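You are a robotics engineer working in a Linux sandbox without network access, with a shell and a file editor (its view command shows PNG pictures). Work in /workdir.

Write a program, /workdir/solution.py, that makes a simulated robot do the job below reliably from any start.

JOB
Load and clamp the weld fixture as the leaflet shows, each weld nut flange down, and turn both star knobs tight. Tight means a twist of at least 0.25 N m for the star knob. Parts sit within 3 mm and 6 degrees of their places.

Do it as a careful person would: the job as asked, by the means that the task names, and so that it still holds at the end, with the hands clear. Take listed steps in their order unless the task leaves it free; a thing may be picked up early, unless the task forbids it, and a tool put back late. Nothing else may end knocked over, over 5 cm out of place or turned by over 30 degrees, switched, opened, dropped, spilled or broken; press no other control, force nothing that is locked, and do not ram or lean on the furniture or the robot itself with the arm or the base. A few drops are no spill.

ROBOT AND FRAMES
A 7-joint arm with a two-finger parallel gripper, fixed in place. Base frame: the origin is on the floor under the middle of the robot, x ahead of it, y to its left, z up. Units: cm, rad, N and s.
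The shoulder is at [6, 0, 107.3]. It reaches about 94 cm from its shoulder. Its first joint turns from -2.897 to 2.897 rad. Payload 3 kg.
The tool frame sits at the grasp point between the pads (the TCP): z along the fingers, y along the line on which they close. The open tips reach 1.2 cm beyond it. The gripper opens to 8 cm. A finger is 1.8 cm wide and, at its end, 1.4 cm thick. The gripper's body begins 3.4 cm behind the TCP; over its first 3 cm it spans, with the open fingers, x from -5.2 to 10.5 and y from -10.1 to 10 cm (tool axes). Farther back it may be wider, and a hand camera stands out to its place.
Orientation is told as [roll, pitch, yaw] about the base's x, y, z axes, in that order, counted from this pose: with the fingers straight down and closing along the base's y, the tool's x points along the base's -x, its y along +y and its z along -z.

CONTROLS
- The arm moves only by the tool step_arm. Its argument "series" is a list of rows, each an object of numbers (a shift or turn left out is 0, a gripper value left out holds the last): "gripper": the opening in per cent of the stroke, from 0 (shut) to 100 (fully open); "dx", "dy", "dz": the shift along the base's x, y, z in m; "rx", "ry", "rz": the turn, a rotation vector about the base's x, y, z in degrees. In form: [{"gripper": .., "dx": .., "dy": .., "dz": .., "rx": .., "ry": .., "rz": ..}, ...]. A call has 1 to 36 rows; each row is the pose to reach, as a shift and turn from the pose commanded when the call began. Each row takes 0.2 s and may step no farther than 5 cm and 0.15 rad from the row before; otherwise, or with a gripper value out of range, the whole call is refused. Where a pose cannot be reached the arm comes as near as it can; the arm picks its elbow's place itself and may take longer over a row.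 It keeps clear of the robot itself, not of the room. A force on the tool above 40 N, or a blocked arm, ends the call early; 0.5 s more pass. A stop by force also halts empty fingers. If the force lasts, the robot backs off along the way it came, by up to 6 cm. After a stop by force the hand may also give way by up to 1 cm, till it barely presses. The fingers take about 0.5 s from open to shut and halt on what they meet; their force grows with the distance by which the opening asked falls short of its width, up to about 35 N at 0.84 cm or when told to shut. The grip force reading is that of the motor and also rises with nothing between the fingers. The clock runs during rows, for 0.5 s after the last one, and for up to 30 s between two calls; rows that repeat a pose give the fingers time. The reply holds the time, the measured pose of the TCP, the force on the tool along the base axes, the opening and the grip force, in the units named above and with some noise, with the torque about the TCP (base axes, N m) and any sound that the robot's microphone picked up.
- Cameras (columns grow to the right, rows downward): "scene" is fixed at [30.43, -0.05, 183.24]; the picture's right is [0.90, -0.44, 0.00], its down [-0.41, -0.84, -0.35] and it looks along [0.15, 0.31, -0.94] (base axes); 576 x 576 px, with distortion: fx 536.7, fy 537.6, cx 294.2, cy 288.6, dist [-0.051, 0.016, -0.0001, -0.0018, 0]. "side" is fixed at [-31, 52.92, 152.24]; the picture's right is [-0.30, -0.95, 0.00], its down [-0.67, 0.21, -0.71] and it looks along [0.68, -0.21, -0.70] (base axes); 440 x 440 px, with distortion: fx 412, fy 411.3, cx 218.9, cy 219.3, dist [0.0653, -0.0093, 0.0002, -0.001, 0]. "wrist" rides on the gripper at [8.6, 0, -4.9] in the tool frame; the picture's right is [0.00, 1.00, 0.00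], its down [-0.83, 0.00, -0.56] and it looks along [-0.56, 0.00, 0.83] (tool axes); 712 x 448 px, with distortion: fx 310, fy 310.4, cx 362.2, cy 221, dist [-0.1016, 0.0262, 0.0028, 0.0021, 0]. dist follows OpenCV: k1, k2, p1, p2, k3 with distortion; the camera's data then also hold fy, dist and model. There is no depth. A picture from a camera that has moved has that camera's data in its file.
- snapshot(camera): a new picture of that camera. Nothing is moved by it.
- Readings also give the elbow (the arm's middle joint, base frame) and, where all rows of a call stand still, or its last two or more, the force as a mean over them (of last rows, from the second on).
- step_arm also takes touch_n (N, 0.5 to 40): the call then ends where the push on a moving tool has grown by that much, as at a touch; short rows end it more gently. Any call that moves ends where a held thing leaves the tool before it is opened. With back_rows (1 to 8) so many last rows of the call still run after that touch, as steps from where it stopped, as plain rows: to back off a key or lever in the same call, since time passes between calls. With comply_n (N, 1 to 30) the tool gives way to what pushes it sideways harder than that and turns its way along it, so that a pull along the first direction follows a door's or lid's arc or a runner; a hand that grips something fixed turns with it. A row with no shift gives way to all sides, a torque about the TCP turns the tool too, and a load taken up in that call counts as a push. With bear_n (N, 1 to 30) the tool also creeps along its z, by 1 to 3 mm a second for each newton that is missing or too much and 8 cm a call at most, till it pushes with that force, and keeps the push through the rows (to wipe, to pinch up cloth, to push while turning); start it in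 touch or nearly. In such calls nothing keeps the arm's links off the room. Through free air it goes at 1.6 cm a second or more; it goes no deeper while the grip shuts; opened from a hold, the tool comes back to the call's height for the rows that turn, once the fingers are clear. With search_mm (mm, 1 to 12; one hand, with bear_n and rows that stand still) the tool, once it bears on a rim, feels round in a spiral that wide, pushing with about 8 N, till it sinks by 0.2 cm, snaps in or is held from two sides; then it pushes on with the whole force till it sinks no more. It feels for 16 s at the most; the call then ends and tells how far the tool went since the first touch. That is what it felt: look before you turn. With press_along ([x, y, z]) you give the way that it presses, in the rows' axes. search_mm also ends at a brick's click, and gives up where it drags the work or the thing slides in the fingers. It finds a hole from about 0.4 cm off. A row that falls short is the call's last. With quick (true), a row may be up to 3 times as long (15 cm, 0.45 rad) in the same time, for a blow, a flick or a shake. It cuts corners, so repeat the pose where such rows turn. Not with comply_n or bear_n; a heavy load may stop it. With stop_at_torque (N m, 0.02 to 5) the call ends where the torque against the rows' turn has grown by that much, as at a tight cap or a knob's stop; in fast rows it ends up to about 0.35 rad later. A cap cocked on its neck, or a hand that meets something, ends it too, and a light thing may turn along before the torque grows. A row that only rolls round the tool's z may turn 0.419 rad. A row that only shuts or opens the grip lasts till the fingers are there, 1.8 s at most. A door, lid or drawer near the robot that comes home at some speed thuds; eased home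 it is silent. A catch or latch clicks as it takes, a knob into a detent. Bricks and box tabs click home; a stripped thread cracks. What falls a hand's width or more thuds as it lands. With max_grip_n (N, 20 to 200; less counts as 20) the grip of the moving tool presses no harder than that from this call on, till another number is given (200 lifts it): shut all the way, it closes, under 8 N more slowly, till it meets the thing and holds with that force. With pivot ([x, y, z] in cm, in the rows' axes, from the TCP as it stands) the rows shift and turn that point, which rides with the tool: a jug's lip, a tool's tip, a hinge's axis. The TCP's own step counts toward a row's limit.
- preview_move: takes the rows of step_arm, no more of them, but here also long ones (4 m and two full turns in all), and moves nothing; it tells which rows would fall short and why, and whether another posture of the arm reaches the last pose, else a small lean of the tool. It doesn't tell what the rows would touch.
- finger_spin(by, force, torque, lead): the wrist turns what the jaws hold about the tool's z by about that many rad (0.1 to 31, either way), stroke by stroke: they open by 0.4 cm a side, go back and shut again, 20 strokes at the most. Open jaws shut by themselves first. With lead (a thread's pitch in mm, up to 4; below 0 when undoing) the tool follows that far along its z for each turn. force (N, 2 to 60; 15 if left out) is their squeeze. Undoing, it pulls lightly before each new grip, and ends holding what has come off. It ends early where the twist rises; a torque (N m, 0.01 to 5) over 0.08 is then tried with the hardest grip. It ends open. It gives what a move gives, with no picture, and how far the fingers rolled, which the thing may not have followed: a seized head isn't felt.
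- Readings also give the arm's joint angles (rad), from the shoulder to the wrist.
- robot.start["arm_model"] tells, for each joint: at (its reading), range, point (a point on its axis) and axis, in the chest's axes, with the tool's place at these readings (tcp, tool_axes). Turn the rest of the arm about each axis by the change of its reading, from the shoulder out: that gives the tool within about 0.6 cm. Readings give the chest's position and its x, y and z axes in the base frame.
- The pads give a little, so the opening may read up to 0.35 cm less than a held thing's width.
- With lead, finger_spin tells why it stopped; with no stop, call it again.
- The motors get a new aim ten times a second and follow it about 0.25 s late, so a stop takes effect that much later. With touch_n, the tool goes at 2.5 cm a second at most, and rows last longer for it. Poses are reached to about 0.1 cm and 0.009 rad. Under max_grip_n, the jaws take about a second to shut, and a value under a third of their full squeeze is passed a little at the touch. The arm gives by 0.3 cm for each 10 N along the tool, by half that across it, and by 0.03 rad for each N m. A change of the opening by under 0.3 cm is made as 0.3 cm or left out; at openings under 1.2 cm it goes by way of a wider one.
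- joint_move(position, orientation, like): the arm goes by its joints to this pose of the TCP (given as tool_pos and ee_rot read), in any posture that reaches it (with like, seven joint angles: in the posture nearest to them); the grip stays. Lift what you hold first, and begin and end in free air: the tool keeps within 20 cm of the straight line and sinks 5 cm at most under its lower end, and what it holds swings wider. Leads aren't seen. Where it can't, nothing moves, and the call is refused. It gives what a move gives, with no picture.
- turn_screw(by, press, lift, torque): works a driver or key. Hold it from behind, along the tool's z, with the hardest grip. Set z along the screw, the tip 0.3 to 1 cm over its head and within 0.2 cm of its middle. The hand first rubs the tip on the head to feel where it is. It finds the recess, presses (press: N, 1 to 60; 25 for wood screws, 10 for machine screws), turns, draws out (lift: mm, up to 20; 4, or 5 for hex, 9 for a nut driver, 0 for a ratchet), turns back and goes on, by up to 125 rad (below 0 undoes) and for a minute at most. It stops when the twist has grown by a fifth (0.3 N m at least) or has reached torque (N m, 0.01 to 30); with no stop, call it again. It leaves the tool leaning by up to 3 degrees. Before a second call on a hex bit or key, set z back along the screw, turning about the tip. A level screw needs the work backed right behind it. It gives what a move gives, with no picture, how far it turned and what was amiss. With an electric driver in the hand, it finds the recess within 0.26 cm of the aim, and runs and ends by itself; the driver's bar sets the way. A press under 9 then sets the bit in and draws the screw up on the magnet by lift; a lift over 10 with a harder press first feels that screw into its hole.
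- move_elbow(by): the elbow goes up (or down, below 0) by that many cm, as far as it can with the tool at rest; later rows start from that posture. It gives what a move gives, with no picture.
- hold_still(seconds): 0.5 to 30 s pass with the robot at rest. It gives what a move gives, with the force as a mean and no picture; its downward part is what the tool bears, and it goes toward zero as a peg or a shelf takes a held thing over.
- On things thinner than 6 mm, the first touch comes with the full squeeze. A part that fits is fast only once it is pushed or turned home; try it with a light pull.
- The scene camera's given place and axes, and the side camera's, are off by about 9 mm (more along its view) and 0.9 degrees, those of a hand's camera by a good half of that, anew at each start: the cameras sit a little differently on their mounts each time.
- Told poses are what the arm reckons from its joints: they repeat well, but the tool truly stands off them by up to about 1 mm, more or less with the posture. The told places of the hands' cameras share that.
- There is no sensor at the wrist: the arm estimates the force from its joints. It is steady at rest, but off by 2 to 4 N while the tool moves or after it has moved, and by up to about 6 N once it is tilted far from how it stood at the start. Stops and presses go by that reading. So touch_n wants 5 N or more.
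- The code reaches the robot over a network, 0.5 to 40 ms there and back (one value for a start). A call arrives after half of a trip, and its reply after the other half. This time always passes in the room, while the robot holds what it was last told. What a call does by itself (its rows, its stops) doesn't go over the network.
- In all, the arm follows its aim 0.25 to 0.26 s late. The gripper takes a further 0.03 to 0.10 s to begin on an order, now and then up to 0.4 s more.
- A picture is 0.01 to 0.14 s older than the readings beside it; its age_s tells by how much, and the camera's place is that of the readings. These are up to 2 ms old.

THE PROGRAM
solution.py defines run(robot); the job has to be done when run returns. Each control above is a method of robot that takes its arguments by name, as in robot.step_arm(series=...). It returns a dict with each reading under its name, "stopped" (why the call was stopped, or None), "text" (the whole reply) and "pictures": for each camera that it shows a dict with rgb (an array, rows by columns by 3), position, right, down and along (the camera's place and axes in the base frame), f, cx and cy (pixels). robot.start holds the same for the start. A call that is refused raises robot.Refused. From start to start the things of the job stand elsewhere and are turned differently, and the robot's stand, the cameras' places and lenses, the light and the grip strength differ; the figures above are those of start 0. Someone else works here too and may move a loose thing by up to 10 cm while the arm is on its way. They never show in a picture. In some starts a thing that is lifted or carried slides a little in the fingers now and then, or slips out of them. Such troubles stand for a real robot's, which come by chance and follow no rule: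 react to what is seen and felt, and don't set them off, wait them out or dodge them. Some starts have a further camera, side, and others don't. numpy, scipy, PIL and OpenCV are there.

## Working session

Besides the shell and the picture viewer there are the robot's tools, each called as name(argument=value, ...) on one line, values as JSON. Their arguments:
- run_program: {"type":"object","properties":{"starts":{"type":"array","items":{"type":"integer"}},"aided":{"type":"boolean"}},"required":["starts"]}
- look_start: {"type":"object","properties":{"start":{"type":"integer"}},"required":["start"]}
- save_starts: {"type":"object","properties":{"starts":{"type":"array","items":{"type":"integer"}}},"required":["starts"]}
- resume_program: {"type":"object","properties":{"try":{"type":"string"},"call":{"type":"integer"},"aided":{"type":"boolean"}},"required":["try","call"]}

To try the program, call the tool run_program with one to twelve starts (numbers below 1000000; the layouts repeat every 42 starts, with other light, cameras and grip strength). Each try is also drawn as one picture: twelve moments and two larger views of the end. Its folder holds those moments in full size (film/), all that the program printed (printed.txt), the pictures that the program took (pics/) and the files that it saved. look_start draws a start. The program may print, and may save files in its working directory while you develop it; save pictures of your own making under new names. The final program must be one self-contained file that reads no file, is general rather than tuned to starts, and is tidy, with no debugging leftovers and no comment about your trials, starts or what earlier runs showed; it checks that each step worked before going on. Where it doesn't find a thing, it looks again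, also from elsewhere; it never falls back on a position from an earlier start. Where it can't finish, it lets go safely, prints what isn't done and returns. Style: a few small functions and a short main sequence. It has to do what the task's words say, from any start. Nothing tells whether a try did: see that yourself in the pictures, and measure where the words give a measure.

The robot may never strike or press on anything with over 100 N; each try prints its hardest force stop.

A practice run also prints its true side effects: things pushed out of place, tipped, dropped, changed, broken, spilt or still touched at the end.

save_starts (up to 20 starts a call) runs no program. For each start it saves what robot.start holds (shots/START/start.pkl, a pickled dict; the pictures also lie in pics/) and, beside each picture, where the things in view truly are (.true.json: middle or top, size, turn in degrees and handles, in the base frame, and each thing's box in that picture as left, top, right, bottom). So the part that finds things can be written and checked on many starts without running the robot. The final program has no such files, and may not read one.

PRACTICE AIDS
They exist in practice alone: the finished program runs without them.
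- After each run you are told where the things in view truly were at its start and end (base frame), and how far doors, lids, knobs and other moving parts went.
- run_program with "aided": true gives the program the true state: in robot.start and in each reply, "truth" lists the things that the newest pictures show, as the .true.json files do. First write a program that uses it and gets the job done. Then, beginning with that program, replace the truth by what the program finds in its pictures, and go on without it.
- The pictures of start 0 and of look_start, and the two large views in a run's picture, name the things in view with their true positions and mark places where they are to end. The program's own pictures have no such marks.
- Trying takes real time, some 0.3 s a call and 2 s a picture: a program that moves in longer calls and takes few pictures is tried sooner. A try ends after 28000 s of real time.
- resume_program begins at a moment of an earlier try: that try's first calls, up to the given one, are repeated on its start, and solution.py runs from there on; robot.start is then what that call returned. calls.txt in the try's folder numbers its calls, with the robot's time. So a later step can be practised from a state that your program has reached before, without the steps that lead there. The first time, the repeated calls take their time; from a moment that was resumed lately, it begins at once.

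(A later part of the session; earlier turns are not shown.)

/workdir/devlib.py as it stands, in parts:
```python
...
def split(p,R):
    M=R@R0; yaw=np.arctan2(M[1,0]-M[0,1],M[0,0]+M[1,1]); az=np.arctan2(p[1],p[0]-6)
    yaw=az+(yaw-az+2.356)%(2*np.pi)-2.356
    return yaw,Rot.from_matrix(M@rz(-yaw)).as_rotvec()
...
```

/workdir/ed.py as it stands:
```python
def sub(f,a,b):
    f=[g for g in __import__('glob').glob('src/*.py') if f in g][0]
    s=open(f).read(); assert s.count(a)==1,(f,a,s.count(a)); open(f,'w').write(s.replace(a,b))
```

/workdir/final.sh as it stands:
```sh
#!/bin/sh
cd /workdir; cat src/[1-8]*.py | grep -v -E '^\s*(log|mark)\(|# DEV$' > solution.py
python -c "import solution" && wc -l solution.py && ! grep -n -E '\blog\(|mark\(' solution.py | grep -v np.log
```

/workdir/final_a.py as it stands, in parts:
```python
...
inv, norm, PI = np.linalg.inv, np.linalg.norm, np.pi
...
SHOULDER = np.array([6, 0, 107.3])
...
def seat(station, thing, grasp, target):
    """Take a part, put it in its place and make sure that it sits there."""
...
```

View /workdir/v/nuts.png

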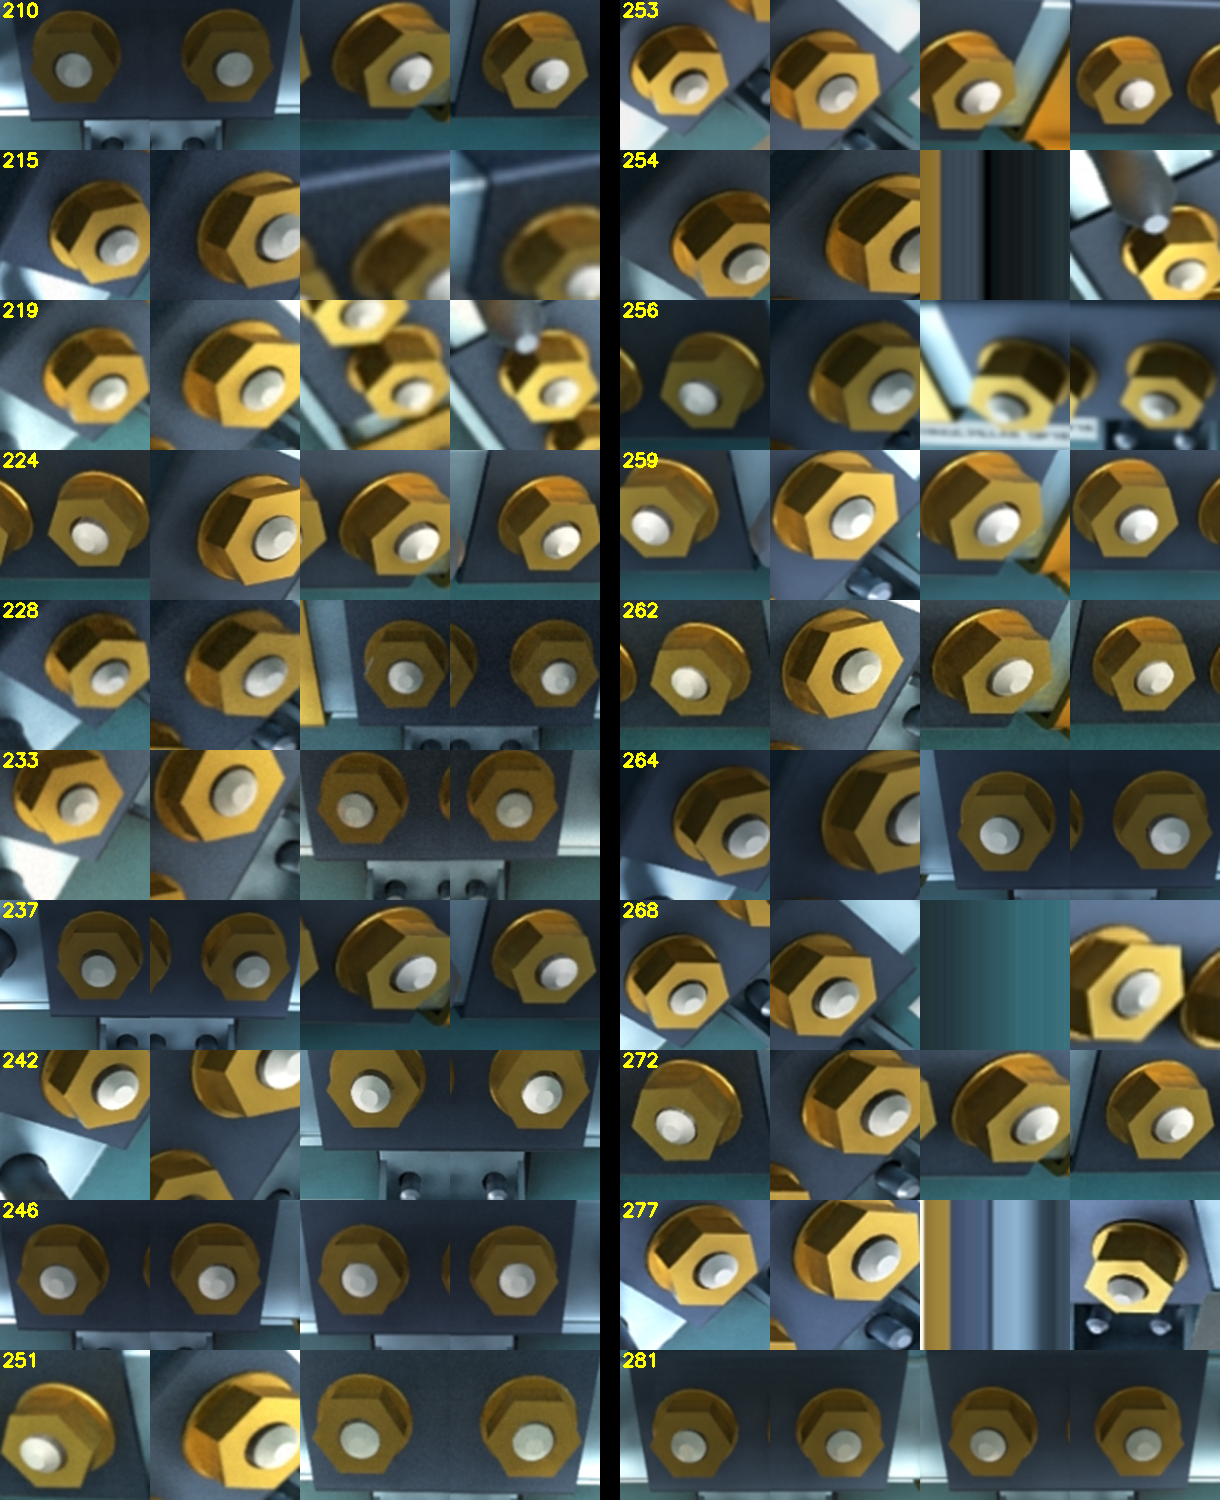

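```bash
cd /workdir && python - <<'E'
import cv2,numpy as np,glob
ims=[]
for s in (254,268,277):
    p=sorted(glob.glob(f'runs/039_start{s}/pics/*wrist.png'))[-1]
    im=cv2.imread(p)[180:448,290:712]; im=cv2.resize(im,(534,336),interpolation=cv2.INTER_CUBIC)
    cv2.putText(im,str(s),(5,25),0,0.9,(0,255,255),2); ims.append(im)
for i in "138 143 145 147 150 154 156 158 161".split():
    im=cv2.resize(cv2.imread(f'runs/039_start264/pics/{i}_wrist.png'),(534,336),interpolation=cv2.INTER_AREA)
    cv2.putText(im,'264/'+i,(5,25),0,0.9,(0,255,255),2); ims.append(im)
cv2.imwrite('v/j.png',np.vstack([np.hstack(ims[i:i+3]) for i in range(0,12,3)]))
E
```

```text
(no output)
```

View /workdir/v/j.png

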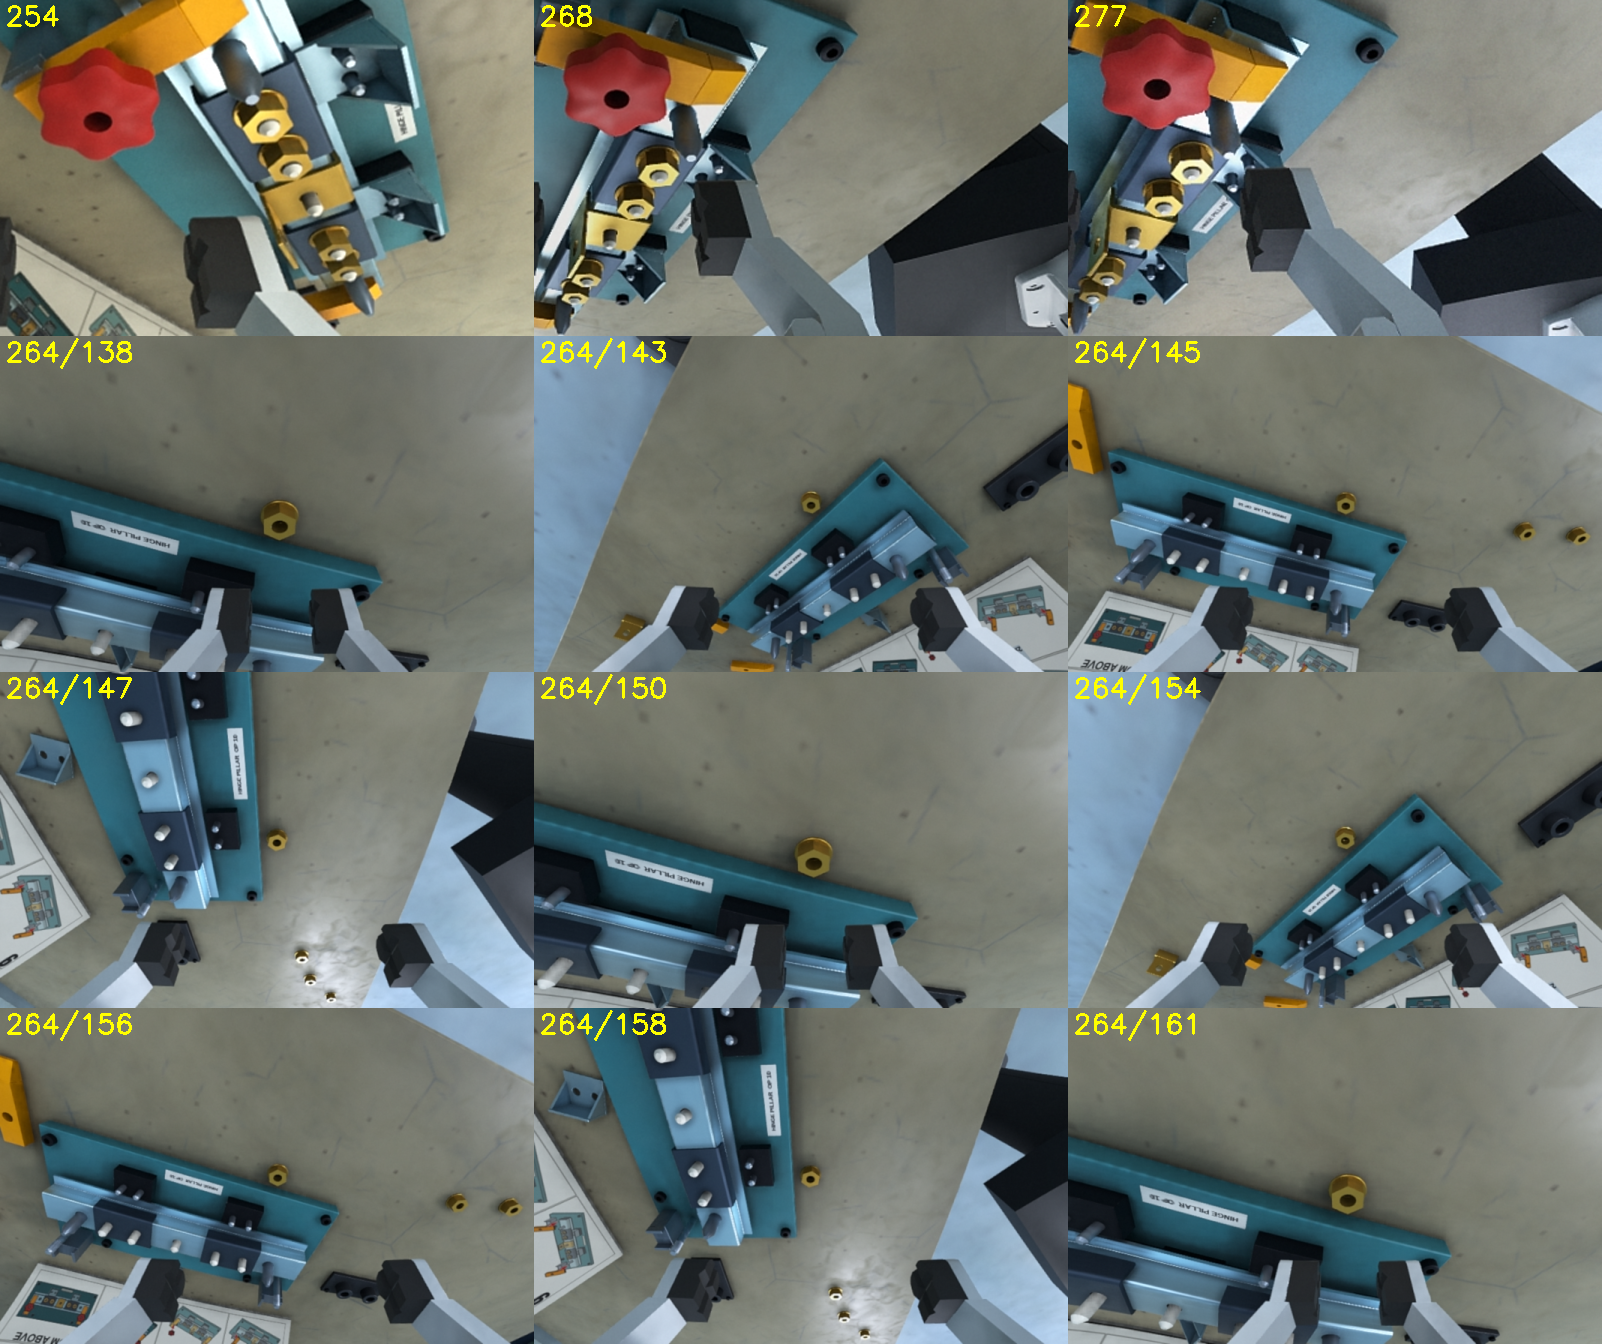

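```bash
cd /workdir && cp -r src old/src_e && python - <<'E'
from ed import sub
sub('40','''        self.scene = SHOULDER       # where a part was last handled
''','''        self.scene = SHOULDER       # where a part was last handled
        self.tried = []             # where parts lay each time that they were to be loaded
''')
sub('40','''    """Bring a part to its place, or else to where it can be taken for that."""''',
'''    """Bring a part to its place or, if it can't be loaded from where it lies or has twice failed to, to a free spot."""''')
E
grep -n -A22 '^def advance' src/40_job.py
```

```text
362:def advance(station, kind, goal):
363-    """Bring a part to its place or, if it can't be loaded from where it lies or has twice failed to, to a free spot."""
364-    parts = sorted(find(station, kind), key=lambda thing: norm(thing.middle - goal[:3, 3]))
365-    if not parts:
366-        return uncover(station, kind)
367-    off = inv(goal) @ parts[0].pose
368-    if kind == "knob" and norm(off[:2, 3]) < 0.4 and off[2, 2] > 0.98:
369-        return screw_home(station, parts[0], goal)
370-    if sits(kind, parts[0].pose, goal):
371-        parts[0].loose = False
372-        return
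373-    for thing in parts:
374-        grasp, target = plan_load(thing, goal, Space(station.others(thing)), station.arm.pose)
375-        if grasp:
376-            return seat(station, thing, grasp, target)
377-    fetch(station, parts)
378-
379-
380-def recover(station):
381-    """After a setback: put down what is still held, and see how things lie."""
382-    arm = station.arm
383-    if station.held:
384-        arm.grip(0)
```

```bash
cd /workdir && python - <<'E'
from ed import sub
sub('40','''    """Bring a part to its place or, if it can't be loaded from where it lies or has twice failed to, to a free spot."""''',
'''    """Bring a part to its place. If there is no grasp for that, or two have failed, bring it to a free spot."""''')
sub('40','''        if grasp:
            return seat(station, thing, grasp, target)
''','''        if grasp and sum(norm(thing.middle - spot) < 1 for spot in station.tried) < 2:
            station.tried.append(thing.middle)
            return seat(station, thing, grasp, target)
''')
E
./final.sh; awk 'length>120' solution.py | wc -l; diff final_a.py solution.py
```

```text
1504 solution.py
0
1115a1116
>         self.tried = []             # where parts lay each time that they were to be loaded
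1432c1433
<     """Bring a part to its place, or else to where it can be taken for that."""
---
>     """Bring a part to its place. If there is no grasp for that, or two have failed, bring it to a free spot."""
1444c1445,1446
<         if grasp:
---
>         if grasp and sum(norm(thing.middle - spot) < 1 for spot in station.tried) < 2:
>             station.tried.append(thing.middle)
```

run_program(starts=[264])

```text
start 264: the program ran to its end; ended at 1017 s after 477 calls; force stops 0; side effects: none; picture: runs/040_start264/film.png
truly, at the start (base frame, cm): backing block middle [30.1, 41.5, 76.0], turned -63.0 degrees; hinge pillar middle [39.4, 24.8, 74.9], turned -47.0 degrees; door stay bracket middle [60.6, 2.9, 75.9], turned 54.0 degrees; pilot pin middle [48.6, 55.6, 76.5], turned 34.0 degrees; hinge doubler middle [35.5, 69.8, 74.7], turned -76.0 degrees; angle cleat middle [60.0, 43.6, 75.2], turned -154.0 degrees; clamp strap middle [58.1, 17.0, 74.6], turned -45.0 degrees; pilot pin middle [28.5, 26.0, 76.5], turned 21.0 degrees; hinge doubler middle [30.9, 53.7, 74.7], turned -66.0 degrees; angle cleat middle [84.2, 23.1, 75.2], turned -140.0 degrees; clamp strap middle [75.5, 21.2, 74.6], turned 167.0 degrees; weld nut middle [20.8, 47.9, 74.5], turned 103.0 degrees; weld nut middle [38.3, 35.4, 74.5], turned -55.0 degrees; weld nut middle [14.4, 51.7, 74.5], turned -116.0 degrees; weld nut middle [6.6, 53.4, 74.5], turned 31.0 degrees; star knob middle [83.5, 13.7, 75.0], turned 29.0 degrees
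truly, at the end (base frame, cm): backing block middle [50.6, 36.4, 77.4], turned -45.0 degrees; hinge pillar middle [50.6, 36.4, 77.2], turned -45.0 degrees; door stay bracket middle [50.6, 36.3, 79.0], turned -45.0 degrees; pilot pin middle [43.3, 43.7, 78.3], turned -37.0 degrees; hinge doubler middle [54.7, 32.3, 77.8], turned -45.0 degrees; angle cleat middle [43.7, 37.7, 77.7], turned -44.0 degrees; clamp strap middle [43.7, 47.6, 78.8], turned -45.0 degrees; pilot pin middle [57.9, 29.1, 78.3], turned 15.0 degrees; hinge doubler middle [46.5, 40.6, 77.8], turned -45.0 degrees; angle cleat middle [51.8, 29.5, 77.7], turned -45.0 degrees; clamp strap middle [61.8, 29.5, 78.8], turned -45.0 degrees; weld nut middle [45.4, 41.6, 78.9], turned 75.0 degrees; weld nut middle [55.7, 31.3, 78.9], turned -105.0 degrees; weld nut middle [47.6, 39.4, 78.9], turned -165.0 degrees; weld nut middle [53.6, 33.4, 78.9], turned -45.0 degrees; star knob middle [44.5, 48.4, 80.4], turned -66.0 degrees
block: the block is not where it was
nut: the way down to the nut is blocked
nut: the way down to the nut is blocked
The fixture is loaded and both knobs are tight.
```

run_program(starts=[297,300,302,305,307,309,311,313,315,316])

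```text
start 297: the program ran to its end; ended at 1330 s after 602 calls; force stops 0; side effects: none; picture: runs/041_start297/film.png
truly, at the start (base frame, cm): backing block middle [9.5, 52.9, 76.0], turned -30.0 degrees; hinge pillar middle [38.6, 25.9, 74.9], turned -60.0 degrees; door stay bracket middle [86.4, 19.2, 75.9], turned -20.0 degrees; pilot pin middle [12.9, 69.6, 76.5], turned 71.0 degrees; hinge doubler middle [9.3, 75.4, 74.7], turned -106.0 degrees; angle cleat middle [58.4, 5.6, 75.2], turned -4.0 degrees; clamp strap middle [61.5, 28.3, 74.6], turned 129.0 degrees; pilot pin middle [19.6, 51.0, 76.5], turned -79.0 degrees; hinge doubler middle [0.6, 71.8, 74.7], turned -12.0 degrees; angle cleat middle [79.3, 12.5, 75.2], turned -132.0 degrees; clamp strap middle [71.4, 20.8, 74.6], turned 94.0 degrees; weld nut middle [27.4, 53.9, 74.5], turned 173.0 degrees; weld nut middle [6.1, 59.1, 74.5], turned 137.0 degrees; weld nut middle [32.0, 76.6, 74.5], turned -80.0 degrees; weld nut middle [28.2, 81.7, 74.5], turned -66.0 degrees; star knob middle [73.3, 32.6, 75.0], turned 5.0 degrees
truly, at the end (base frame, cm): backing block middle [43.5, 43.5, 77.4], turned -45.0 degrees; hinge pillar middle [43.5, 43.5, 77.2], turned -45.0 degrees; door stay bracket middle [43.5, 43.5, 79.0], turned -45.0 degrees; pilot pin middle [50.7, 36.2, 78.3], turned -37.0 degrees; hinge doubler middle [39.4, 47.6, 77.8], turned 135.0 degrees; angle cleat middle [36.7, 44.8, 77.7], turned -45.0 degrees; clamp strap middle [54.6, 36.5, 78.8], turned -43.0 degrees; pilot pin middle [36.2, 50.8, 78.3], turned -93.0 degrees; hinge doubler middle [47.5, 39.4, 77.8], turned -46.0 degrees; angle cleat middle [44.8, 36.7, 77.7], turned -45.0 degrees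; clamp strap middle [36.6, 54.6, 78.8], turned -45.0 degrees; weld nut middle [38.3, 48.6, 78.9], turned 136.0 degrees; weld nut middle [40.4, 46.5, 78.9], turned 75.0 degrees; weld nut middle [46.5, 40.4, 78.9], turned -105.0 degrees; weld nut middle [48.6, 38.4, 78.9], turned -105.0 degrees; star knob middle [55.5, 37.4, 80.4], turned 59.0 degrees
pin: the pin didn't come up
doubler: the doubler didn't come up
nut: a move stopped in row 4: the held thing left the tool
knob: the knob didn't come up
knob: a move stopped in row 7: the held thing left the tool
The fixture is loaded and both knobs are tight.

start 300: the program ran to its end; ended at 1000 s after 471 calls; force stops 0; side effects: none; picture: runs/041_start300/film.png
truly, at the start (base frame, cm): backing block middle [18.9, 40.3, 76.0], turned -61.0 degrees; hinge pillar middle [43.3, 17.1, 74.9], turned -44.0 degrees; door stay bracket middle [80.0, 21.1, 75.9], turned 48.0 degrees; pilot pin middle [38.4, 62.6, 76.5], turned 107.0 degrees; hinge doubler middle [28.4, 28.9, 74.7], turned -151.0 degrees; angle cleat middle [60.9, 39.7, 75.2], turned 34.0 degrees; clamp strap middle [67.6, 11.9, 74.6], turned -17.0 degrees; pilot pin middle [51.6, 47.9, 76.5], turned 122.0 degrees; hinge doubler middle [41.2, 56.3, 74.7], turned -62.0 degrees; angle cleat middle [54.7, 0.2, 75.2], turned 39.0 degrees; clamp strap middle [63.9, 0.4, 74.6], turned 162.0 degrees; weld nut middle [15.7, 36.5, 74.5], turned 142.0 degrees; weld nut middle [30.1, 47.6, 74.5], turned 97.0 degrees; weld nut middle [25.5, 66.8, 74.5], turned -67.0 degrees; weld nut middle [23.9, 35.4, 74.5], turned -96.0 degrees; star knob middle [64.3, 32.8, 75.0], turned 51.0 degrees
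truly, at the end (base frame, cm): backing block middle [50.6, 29.3, 77.4], turned -45.0 degrees; hinge pillar middle [50.5, 29.3, 77.2], turned -45.0 degrees; door stay bracket middle [50.6, 29.3, 79.0], turned -45.0 degrees; pilot pin middle [57.8, 22.1, 78.3], turned 66.0 degrees; hinge doubler middle [46.4, 33.5, 77.8], turned 134.0 degrees; angle cleat middle [51.8, 22.5, 77.7], turned -45.0 degrees; clamp strap middle [43.7, 40.6, 78.8], turned -45.0 degrees; pilot pin middle [43.3, 36.6, 78.3], turned 169.0 degrees; hinge doubler middle [54.6, 25.3, 77.8], turned -45.0 degrees; angle cleat middle [43.7, 30.7, 77.7], turned -45.0 degrees; clamp strap middle [61.7, 22.4, 78.8], turned -44.0 degrees; weld nut middle [53.6, 26.4, 78.9], turned 75.0 degrees; weld nut middle [45.3, 34.5, 78.9], turned 75.0 degrees; weld nut middle [55.7, 24.2, 78.9], turned -105.0 degrees; weld nut middle [47.5, 32.4, 78.9], turned -105.0 degrees; star knob middle [44.5, 41.4, 80.4], turned 108.0 degrees
doubler: a move stopped in row 4: the held thing left the tool
The fixture is loaded and both knobs are tight.

start 302: the program ran to its end; ended at 1208 s after 549 calls; force stops 0; side effects: none; picture: runs/041_start302/film.png
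truly, at the start (base frame, cm): backing block middle [4.1, 58.0, 76.0], turned 53.0 degrees; hinge pillar middle [25.6, 39.7, 74.9], turned 112.0 degrees; door stay bracket middle [71.5, 16.2, 75.9], turned 13.0 degrees; pilot pin middle [20.2, 78.7, 76.5], turned 1.0 degrees; hinge doubler middle [34.8, 75.8, 74.7], turned 31.0 degrees; angle cleat middle [73.0, 36.9, 75.2], turned 44.0 degrees; clamp strap middle [70.6, 28.2, 74.6], turned -136.0 degrees; pilot pin middle [22.9, 69.0, 77.1], turned 30.0 degrees; hinge doubler middle [32.1, 66.2, 74.7], turned 56.0 degrees; angle cleat middle [64.3, 40.8, 75.2], turned -96.0 degrees; clamp strap middle [55.0, 21.8, 74.6], turned -13.0 degrees; weld nut middle [8.7, 49.2, 74.5], turned 77.0 degrees; weld nut middle [25.3, 57.0, 74.5], turned 31.0 degrees; weld nut middle [10.1, 83.4, 74.5], turned -17.0 degrees; weld nut middle [16.6, 73.5, 74.5], turned 157.0 degrees; star knob middle [36.6, 20.4, 75.0], turned 80.0 degrees
truly, at the end (base frame, cm): backing block middle [39.9, 47.1, 77.4], turned -45.0 degrees; hinge pillar middle [39.9, 47.1, 77.2], turned 135.0 degrees; door stay bracket middle [39.9, 47.0, 79.0], turned -45.0 degrees; pilot pin middle [47.2, 39.8, 78.3], turned -16.0 degrees; hinge doubler middle [44.1, 42.8, 77.8], turned -45.0 degrees; angle cleat middle [41.2, 40.2, 77.7], turned -45.0 degrees; clamp strap middle [51.2, 40.1, 78.8], turned -45.0 degrees; pilot pin middle [32.7, 54.4, 78.3], turned 38.0 degrees; hinge doubler middle [35.8, 51.2, 77.8], turned -45.0 degrees; angle cleat middle [33.1, 48.4, 77.7], turned -45.0 degrees; clamp strap middle [33.1, 58.2, 78.8], turned -45.0 degrees; weld nut middle [34.8, 52.1, 78.9], turned 15.0 degrees; weld nut middle [43.0, 44.0, 78.9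], turned 15.0 degrees; weld nut middle [45.1, 41.9, 78.9], turned -45.0 degrees; weld nut middle [36.9, 50.1, 78.9], turned 135.0 degrees; star knob middle [33.9, 59.0, 80.4], turned 69.0 degrees
pin: the pin is not held square
doubler: a move stopped in row 5: the held thing left the tool
doubler: the grip missed the doubler
The fixture is loaded and both knobs are tight.

start 305: the program ran to its end; ended at 1052 s after 473 calls; force stops 0; side effects: none; picture: runs/041_start305/film.png
truly, at the start (base frame, cm): backing block middle [22.3, 73.3, 76.0], turned 6.0 degrees; hinge pillar middle [19.5, 43.4, 74.9], turned 138.0 degrees; door stay bracket middle [52.6, 41.8, 75.9], turned -13.0 degrees; pilot pin middle [11.1, 61.8, 76.5], turned -13.0 degrees; hinge doubler middle [-6.9, 59.3, 74.7], turned -87.0 degrees; angle cleat middle [67.2, 20.6, 75.2], turned -46.0 degrees; clamp strap middle [49.6, 19.4, 74.6], turned 53.0 degrees; pilot pin middle [33.7, 61.0, 76.5], turned 122.0 degrees; hinge doubler middle [2.9, 76.1, 74.7], turned -71.0 degrees; angle cleat middle [70.4, 37.5, 75.2], turned -40.0 degrees; clamp strap middle [36.4, 26.3, 74.6], turned -31.0 degrees; weld nut middle [-10.2, 70.8, 74.5], turned -49.0 degrees; weld nut middle [9.1, 82.2, 74.5], turned -160.0 degrees; weld nut middle [8.1, 69.8, 74.5], turned 57.0 degrees; weld nut middle [3.9, 62.3, 74.5], turned -157.0 degrees; star knob middle [44.2, 12.7, 75.0], turned 78.0 degrees
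truly, at the end (base frame, cm): backing block middle [32.8, 47.0, 77.4], turned -45.0 degrees; hinge pillar middle [32.8, 47.0, 77.2], turned 135.0 degrees; door stay bracket middle [32.7, 47.0, 79.0], turned -45.0 degrees; pilot pin middle [40.1, 39.7, 78.3], turned -32.0 degrees; hinge doubler middle [36.9, 42.9, 77.8], turned 135.0 degrees; angle cleat middle [34.2, 40.1, 77.7], turned -46.0 degrees; clamp strap middle [44.0, 40.1, 78.8], turned -45.0 degrees; pilot pin middle [25.6, 54.3, 78.3], turned -166.0 degrees; hinge doubler middle [28.7, 51.1, 77.8], turned -45.0 degrees; angle cleat middle [26.0, 48.4, 77.7], turned -45.0 degrees; clamp strap middle [26.0, 58.1, 78.8], turned -43.0 degrees; weld nut middle [35.9, 44.0, 78.9], turned -105.0 degrees; weld nut middle [38.0, 41.8, 78.9], turned 136.0 degrees; weld nut middle [29.8, 50.0, 78.9], turned 15.0 degrees; weld nut middle [27.7, 52.1, 78.9], turned -164.0 degrees; star knob middle [26.8, 59.0, 80.4], turned -173.0 degrees
block: a move stopped in row 7: the held thing left the tool
bracket: the bracket didn't come up
The fixture is loaded and both knobs are tight.

start 307: the program ran to its end; ended at 969 s after 446 calls; force stops 0; side effects: none; picture: runs/041_start307/film.png
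truly, at the start (base frame, cm): backing block middle [87.8, 34.5, 76.0], turned 175.0 degrees; hinge pillar middle [48.0, 8.2, 74.9], turned -102.0 degrees; door stay bracket middle [75.3, -28.7, 75.9], turned -150.0 degrees; pilot pin middle [80.1, -1.4, 76.5], turned -74.0 degrees; hinge doubler middle [63.7, 36.9, 74.7], turned 57.0 degrees; angle cleat middle [78.9, -42.2, 75.2], turned -157.0 degrees; clamp strap middle [47.8, -12.3, 74.6], turned 28.0 degrees; pilot pin middle [79.6, 12.8, 76.5], turned 55.0 degrees; hinge doubler middle [50.8, 34.7, 74.7], turned 117.0 degrees; angle cleat middle [79.2, -10.0, 75.2], turned -137.0 degrees; clamp strap middle [65.8, -21.3, 74.6], turned 135.0 degrees; weld nut middle [76.8, 20.2, 74.5], turned 80.0 degrees; weld nut middle [66.0, 26.9, 74.5], turned -135.0 degrees; weld nut middle [56.4, 23.5, 74.5], turned -174.0 degrees; weld nut middle [51.8, 47.7, 74.5], turned 94.0 degrees; star knob middle [50.0, -27.5, 75.0], turned 68.0 degrees
truly, at the end (base frame, cm): backing block middle [66.6, 0.0, 77.4], turned 90.0 degrees; hinge pillar middle [66.5, 0.0, 77.2], turned -90.0 degrees; door stay bracket middle [66.6, 0.1, 79.0], turned -90.0 degrees; pilot pin middle [66.5, -10.3, 78.3], turned -170.0 degrees; hinge doubler middle [66.5, 5.8, 77.8], turned 90.0 degrees; angle cleat middle [62.6, -5.8, 77.7], turned -90.0 degrees; clamp strap middle [69.6, 12.8, 78.8], turned -90.0 degrees; pilot pin middle [66.5, 10.3, 78.3], turned 145.0 degrees; hinge doubler middle [66.6, -5.7, 77.8], turned 90.0 degrees; angle cleat middle [62.5, 5.8, 77.7], turned -90.0 degrees; clamp strap middle [69.5, -12.7, 78.8], turned -90.0 degrees; weld nut middle [66.5, 7.4, 78.9], turned 150.0 degrees; weld nut middle [66.5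, -4.3, 78.9], turned -150.0 degrees; weld nut middle [66.4, 4.3, 78.9], turned 150.0 degrees; weld nut middle [66.5, -7.3, 78.9], turned 30.0 degrees; star knob middle [70.7, 12.8, 80.4], turned 20.0 degrees
The fixture is loaded and both knobs are tight.

start 309: the program ran to its end; ended at 881 s after 417 calls; force stops 0; side effects: none; picture: runs/041_start309/film.png
truly, at the start (base frame, cm): backing block middle [43.6, 68.6, 76.0], turned -11.0 degrees; hinge pillar middle [33.8, 18.8, 74.9], turned 123.0 degrees; door stay bracket middle [82.0, 19.1, 75.9], turned -171.0 degrees; pilot pin middle [42.1, 25.7, 76.5], turned -50.0 degrees; hinge doubler middle [34.6, 63.6, 74.7], turned 121.0 degrees; angle cleat middle [54.3, 9.1, 75.2], turned 150.0 degrees; clamp strap middle [49.1, 3.4, 74.6], turned -131.0 degrees; pilot pin middle [65.7, 29.4, 76.5], turned 70.0 degrees; hinge doubler middle [13.1, 59.1, 74.7], turned -134.0 degrees; angle cleat middle [69.5, 10.2, 75.2], turned -89.0 degrees; clamp strap middle [83.3, -1.1, 74.6], turned -83.0 degrees; weld nut middle [9.1, 47.8, 74.5], turned -123.0 degrees; weld nut middle [27.2, 43.1, 74.5], turned -50.0 degrees; weld nut middle [15.6, 43.6, 74.5], turned 131.0 degrees; weld nut middle [20.1, 31.1, 74.5], turned 92.0 degrees; star knob middle [59.0, -3.7, 75.0], turned 118.0 degrees
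truly, at the end (base frame, cm): backing block middle [50.6, 29.3, 77.4], turned -45.0 degrees; hinge pillar middle [50.6, 29.3, 77.2], turned 135.0 degrees; door stay bracket middle [50.6, 29.3, 79.0], turned -45.0 degrees; pilot pin middle [43.3, 36.6, 78.3], turned -7.0 degrees; hinge doubler middle [46.4, 33.5, 77.8], turned 135.0 degrees; angle cleat middle [43.6, 30.7, 77.7], turned -45.0 degrees; clamp strap middle [43.7, 40.5, 78.8], turned -45.0 degrees; pilot pin middle [57.9, 22.0, 78.3], turned 3.0 degrees; hinge doubler middle [54.6, 25.2, 77.8], turned 135.0 degrees; angle cleat middle [51.9, 22.4, 77.7], turned -45.0 degrees; clamp strap middle [61.8, 22.4, 78.8], turned -45.0 degrees; weld nut middle [55.7, 24.2, 78.9], turned -165.0 degrees; weld nut middle [45.4, 34.5, 78.9], turned -105.0 degrees; weld nut middle [53.6, 26.3, 78.9], turned 76.0 degrees; weld nut middle [47.5, 32.4, 78.9], turned 75.0 degrees; star knob middle [44.5, 41.4, 80.4], turned -126.0 degrees
The fixture is loaded and both knobs are tight.

start 311: the program ran to its end; ended at 1196 s after 560 calls; force stops 0; side effects: none; picture: runs/041_start311/film.png
truly, at the start (base frame, cm): backing block middle [11.3, 38.1, 76.0], turned -22.0 degrees; hinge pillar middle [28.3, 34.5, 74.9], turned -46.0 degrees; door stay bracket middle [54.0, 11.7, 75.9], turned -17.0 degrees; pilot pin middle [18.1, 79.8, 76.5], turned -82.0 degrees; hinge doubler middle [8.4, 46.9, 74.7], turned -60.0 degrees; angle cleat middle [46.9, 48.7, 75.2], turned -117.0 degrees; clamp strap middle [43.6, 18.5, 74.6], turned -175.0 degrees; pilot pin middle [23.6, 78.3, 76.5], turned 51.0 degrees; hinge doubler middle [3.2, 70.3, 74.7], turned -132.0 degrees; angle cleat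 middle [39.9, 10.1, 75.2], turned -98.0 degrees; clamp strap middle [65.4, 14.5, 74.6], turned 55.0 degrees; weld nut middle [26.9, 23.4, 74.5], turned -42.0 degrees; weld nut middle [19.3, 57.1, 74.5], turned 28.0 degrees; weld nut middle [-0.7, 57.4, 74.5], turned 69.0 degrees; weld nut middle [28.6, 75.6, 74.5], turned -17.0 degrees; star knob middle [52.2, 28.9, 75.0], turned 120.0 degrees
truly, at the end (base frame, cm): backing block middle [36.4, 43.5, 77.4], turned -45.0 degrees; hinge pillar middle [36.3, 43.5, 77.2], turned -45.0 degrees; door stay bracket middle [36.4, 43.4, 79.0], turned -45.0 degrees; pilot pin middle [43.7, 36.2, 78.3], turned 62.0 degrees; hinge doubler middle [32.3, 47.5, 77.8], turned -45.0 degrees; angle cleat middle [37.8, 36.6, 77.7], turned -45.0 degrees; clamp strap middle [29.5, 54.7, 78.8], turned -45.0 degrees; pilot pin middle [29.1, 50.8, 78.3], turned 50.0 degrees; hinge doubler middle [40.6, 39.4, 77.8], turned 135.0 degrees; angle cleat middle [29.5, 44.8, 77.7], turned -44.0 degrees; clamp strap middle [47.6, 36.6, 78.8], turned -45.0 degrees; weld nut middle [33.4, 46.5, 78.9], turned 75.0 degrees; weld nut middle [31.3, 48.6, 78.9], turned -45.0 degrees; weld nut middle [39.5, 40.4, 78.9], turned 15.0 degrees; weld nut middle [41.6, 38.3, 78.9], turned -105.0 degrees; star knob middle [30.3, 55.5, 80.4], turned 126.0 degrees
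pin: the pin didn't come up
pin: a move stopped in row 9: the held thing left the tool
doubler: the doubler is not where it was
doubler: a move stopped in row 6: the held thing left the tool
nut: a move stopped in row 4: the held thing left the tool
nut: a move stopped in row 9: the held thing left the tool
knob: the knob didn't come up
The fixture is loaded and both knobs are tight.

start 313: the program ran to its end; ended at 839 s after 409 calls; force stops 0; side effects: none; picture: runs/041_start313/film.png
truly, at the start (base frame, cm): backing block middle [11.4, 53.4, 76.0], turned 49.0 degrees; hinge pillar middle [30.6, 27.9, 74.9], turned -46.0 degrees; door stay bracket middle [57.2, -4.6, 75.9], turned 153.0 degrees; pilot pin middle [4.9, 44.8, 76.5], turned 29.0 degrees; hinge doubler middle [11.5, 42.5, 74.7], turned 52.0 degrees; angle cleat middle [61.6, 10.7, 75.2], turned -114.0 degrees; clamp strap middle [64.4, 32.0, 74.6], turned -110.0 degrees; pilot pin middle [23.8, 47.9, 76.5], turned 78.0 degrees; hinge doubler middle [-8.0, 65.0, 74.7], turned -179.0 degrees; angle cleat middle [73.3, 16.4, 75.2], turned 58.0 degrees; clamp strap middle [49.2, 3.1, 74.6], turned -30.0 degrees; weld nut middle [14.9, 72.7, 74.5], turned -62.0 degrees; weld nut middle [25.8, 71.6, 74.5], turned 60.0 degrees; weld nut middle [41.0, 55.2, 74.5], turned 111.0 degrees; weld nut middle [1.7, 53.3, 74.5], turned -111.0 degrees; star knob middle [54.4, 23.1, 75.0], turned 79.0 degrees
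truly, at the end (base frame, cm): backing block middle [39.9, 39.9, 77.4], turned -45.0 degrees; hinge pillar middle [39.9, 40.0, 77.2], turned -45.0 degrees; door stay bracket middle [39.9, 40.0, 79.0], turned -45.0 degrees; pilot pin middle [47.2, 32.7, 78.3], turned -15.0 degrees; hinge doubler middle [35.8, 44.0, 77.8], turned -45.0 degrees; angle cleat middle [33.1, 41.2, 77.7], turned -45.0 degrees; clamp strap middle [33.1, 51.2, 78.8], turned -45.0 degrees; pilot pin middle [32.6, 47.2, 78.3], turned 76.0 degrees; hinge doubler middle [44.0, 35.9, 77.8], turned 135.0 degrees; angle cleat middle [41.4, 33.1, 77.7], turned -44.0 degrees; clamp strap middle [51.2, 33.0, 78.8], turned -45.0 degrees; weld nut middle [43.0, 36.9, 78.9], turned -105.0 degrees; weld nut middle [34.8, 45.1, 78.9], turned 15.0 degrees; weld nut middle [45.1, 34.7, 78.9], turned -165.0 degrees; weld nut middle [36.9, 43.0, 78.9], turned -165.0 degrees; star knob middle [33.9, 52.0, 80.4], turned 124.0 degrees
The fixture is loaded and both knobs are tight.

start 315: the program ran to its end; ended at 1004 s after 464 calls; force stops 0; side effects: none; picture: runs/041_start315/film.png
truly, at the start (base frame, cm): backing block middle [23.3, 66.6, 76.0], turned 42.0 degrees; hinge pillar middle [46.8, 24.8, 74.9], turned 112.0 degrees; door stay bracket middle [78.2, 31.0, 75.9], turned 169.0 degrees; pilot pin middle [37.4, 67.2, 77.1], turned 122.0 degrees; hinge doubler middle [9.4, 59.2, 74.7], turned 171.0 degrees; angle cleat middle [79.0, 20.8, 75.2], turned 171.0 degrees; clamp strap middle [68.0, 2.0, 74.6], turned -62.0 degrees; pilot pin middle [30.1, 56.1, 76.5], turned -170.0 degrees; hinge doubler middle [37.4, 76.8, 74.7], turned 41.0 degrees; angle cleat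 middle [58.6, 54.1, 75.2], turned -172.0 degrees; clamp strap middle [67.6, 30.4, 74.6], turned -109.0 degrees; weld nut middle [29.9, 68.9, 74.5], turned -159.0 degrees; weld nut middle [33.9, 39.7, 74.5], turned 45.0 degrees; weld nut middle [31.8, 35.7, 74.5], turned -2.0 degrees; weld nut middle [38.9, 42.5, 74.5], turned -53.0 degrees; star knob middle [66.2, 10.8, 75.0], turned 28.0 degrees
truly, at the end (base frame, cm): backing block middle [50.6, 43.5, 77.4], turned -45.0 degrees; hinge pillar middle [50.6, 43.4, 77.2], turned 135.0 degrees; door stay bracket middle [50.5, 43.5, 79.0], turned -45.0 degrees; pilot pin middle [57.8, 36.1, 78.3], turned 110.0 degrees; hinge doubler middle [46.4, 47.6, 77.8], turned 135.0 degrees; angle cleat middle [43.7, 44.8, 77.7], turned -45.0 degrees; clamp strap middle [61.8, 36.5, 78.8], turned -45.0 degrees; pilot pin middle [43.3, 50.8, 78.3], turned -141.0 degrees; hinge doubler middle [54.6, 39.4, 77.8], turned -45.0 degrees; angle cleat middle [51.9, 36.6, 77.7], turned -45.0 degrees; clamp strap middle [43.6, 54.6, 78.8], turned -45.0 degrees; weld nut middle [53.6, 40.5, 78.9], turned -165.0 degrees; weld nut middle [45.4, 48.7, 78.9], turned 75.0 degrees; weld nut middle [47.5, 46.6, 78.9], turned 15.0 degrees; weld nut middle [55.7, 38.3, 78.9], turned -45.0 degrees; star knob middle [44.5, 55.5, 80.4], turned 128.0 degrees
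The fixture is loaded and both knobs are tight.

start 316: the program ran to its end; ended at 990 s after 471 calls; force stops 0; side effects: none; picture: runs/041_start316/film.png
truly, at the start (base frame, cm): backing block middle [22.2, 69.3, 76.0], turned 23.0 degrees; hinge pillar middle [31.0, 30.9, 74.9], turned -51.0 degrees; door stay bracket middle [51.8, 22.9, 75.9], turned 87.0 degrees; pilot pin middle [42.4, 69.2, 76.5], turned 38.0 degrees; hinge doubler middle [10.9, 49.8, 74.7], turned 135.0 degrees; angle cleat middle [62.6, -4.4, 75.2], turned 128.0 degrees; clamp strap middle [50.5, 10.5, 74.6], turned 11.0 degrees; pilot pin middle [14.0, 60.9, 76.5], turned -79.0 degrees; hinge doubler middle [-3.9, 57.1, 74.7], turned -39.0 degrees; angle cleat middle [62.4, 8.3, 75.2], turned -131.0 degrees; clamp strap middle [18.4, 31.0, 74.6], turned -129.0 degrees; weld nut middle [17.3, 64.9, 74.5], turned -8.0 degrees; weld nut middle [4.2, 53.4, 74.5], turned 113.0 degrees; weld nut middle [17.4, 82.8, 74.5], turned -9.0 degrees; weld nut middle [43.9, 63.3, 74.5], turned 10.0 degrees; star knob middle [61.0, 22.1, 75.0], turned 142.0 degrees
truly, at the end (base frame, cm): backing block middle [40.0, 40.0, 77.4], turned -45.0 degrees; hinge pillar middle [39.9, 40.0, 77.2], turned -45.0 degrees; door stay bracket middle [40.0, 39.9, 79.0], turned -44.0 degrees; pilot pin middle [47.2, 32.7, 78.3], turned 31.0 degrees; hinge doubler middle [35.8, 44.1, 77.8], turned 135.0 degrees; angle cleat middle [41.3, 33.1, 77.7], turned -45.0 degrees; clamp strap middle [51.2, 33.1, 78.8], turned -45.0 degrees; pilot pin middle [32.7, 47.3, 78.3], turned -93.0 degrees; hinge doubler middle [44.0, 35.9, 77.8], turned -45.0 degrees; angle cleat middle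 [33.0, 41.3, 77.7], turned -45.0 degrees; clamp strap middle [33.0, 51.2, 78.8], turned -45.0 degrees; weld nut middle [34.8, 45.1, 78.9], turned -45.0 degrees; weld nut middle [36.9, 43.0, 78.9], turned 75.0 degrees; weld nut middle [45.1, 34.7, 78.9], turned -45.0 degrees; weld nut middle [43.0, 36.9, 78.9], turned -45.0 degrees; star knob middle [33.9, 52.0, 80.4], turned -111.0 degrees
pillar: the pillar is not where it was
bracket: the bracket didn't come up
The fixture is loaded and both knobs are tight.
```

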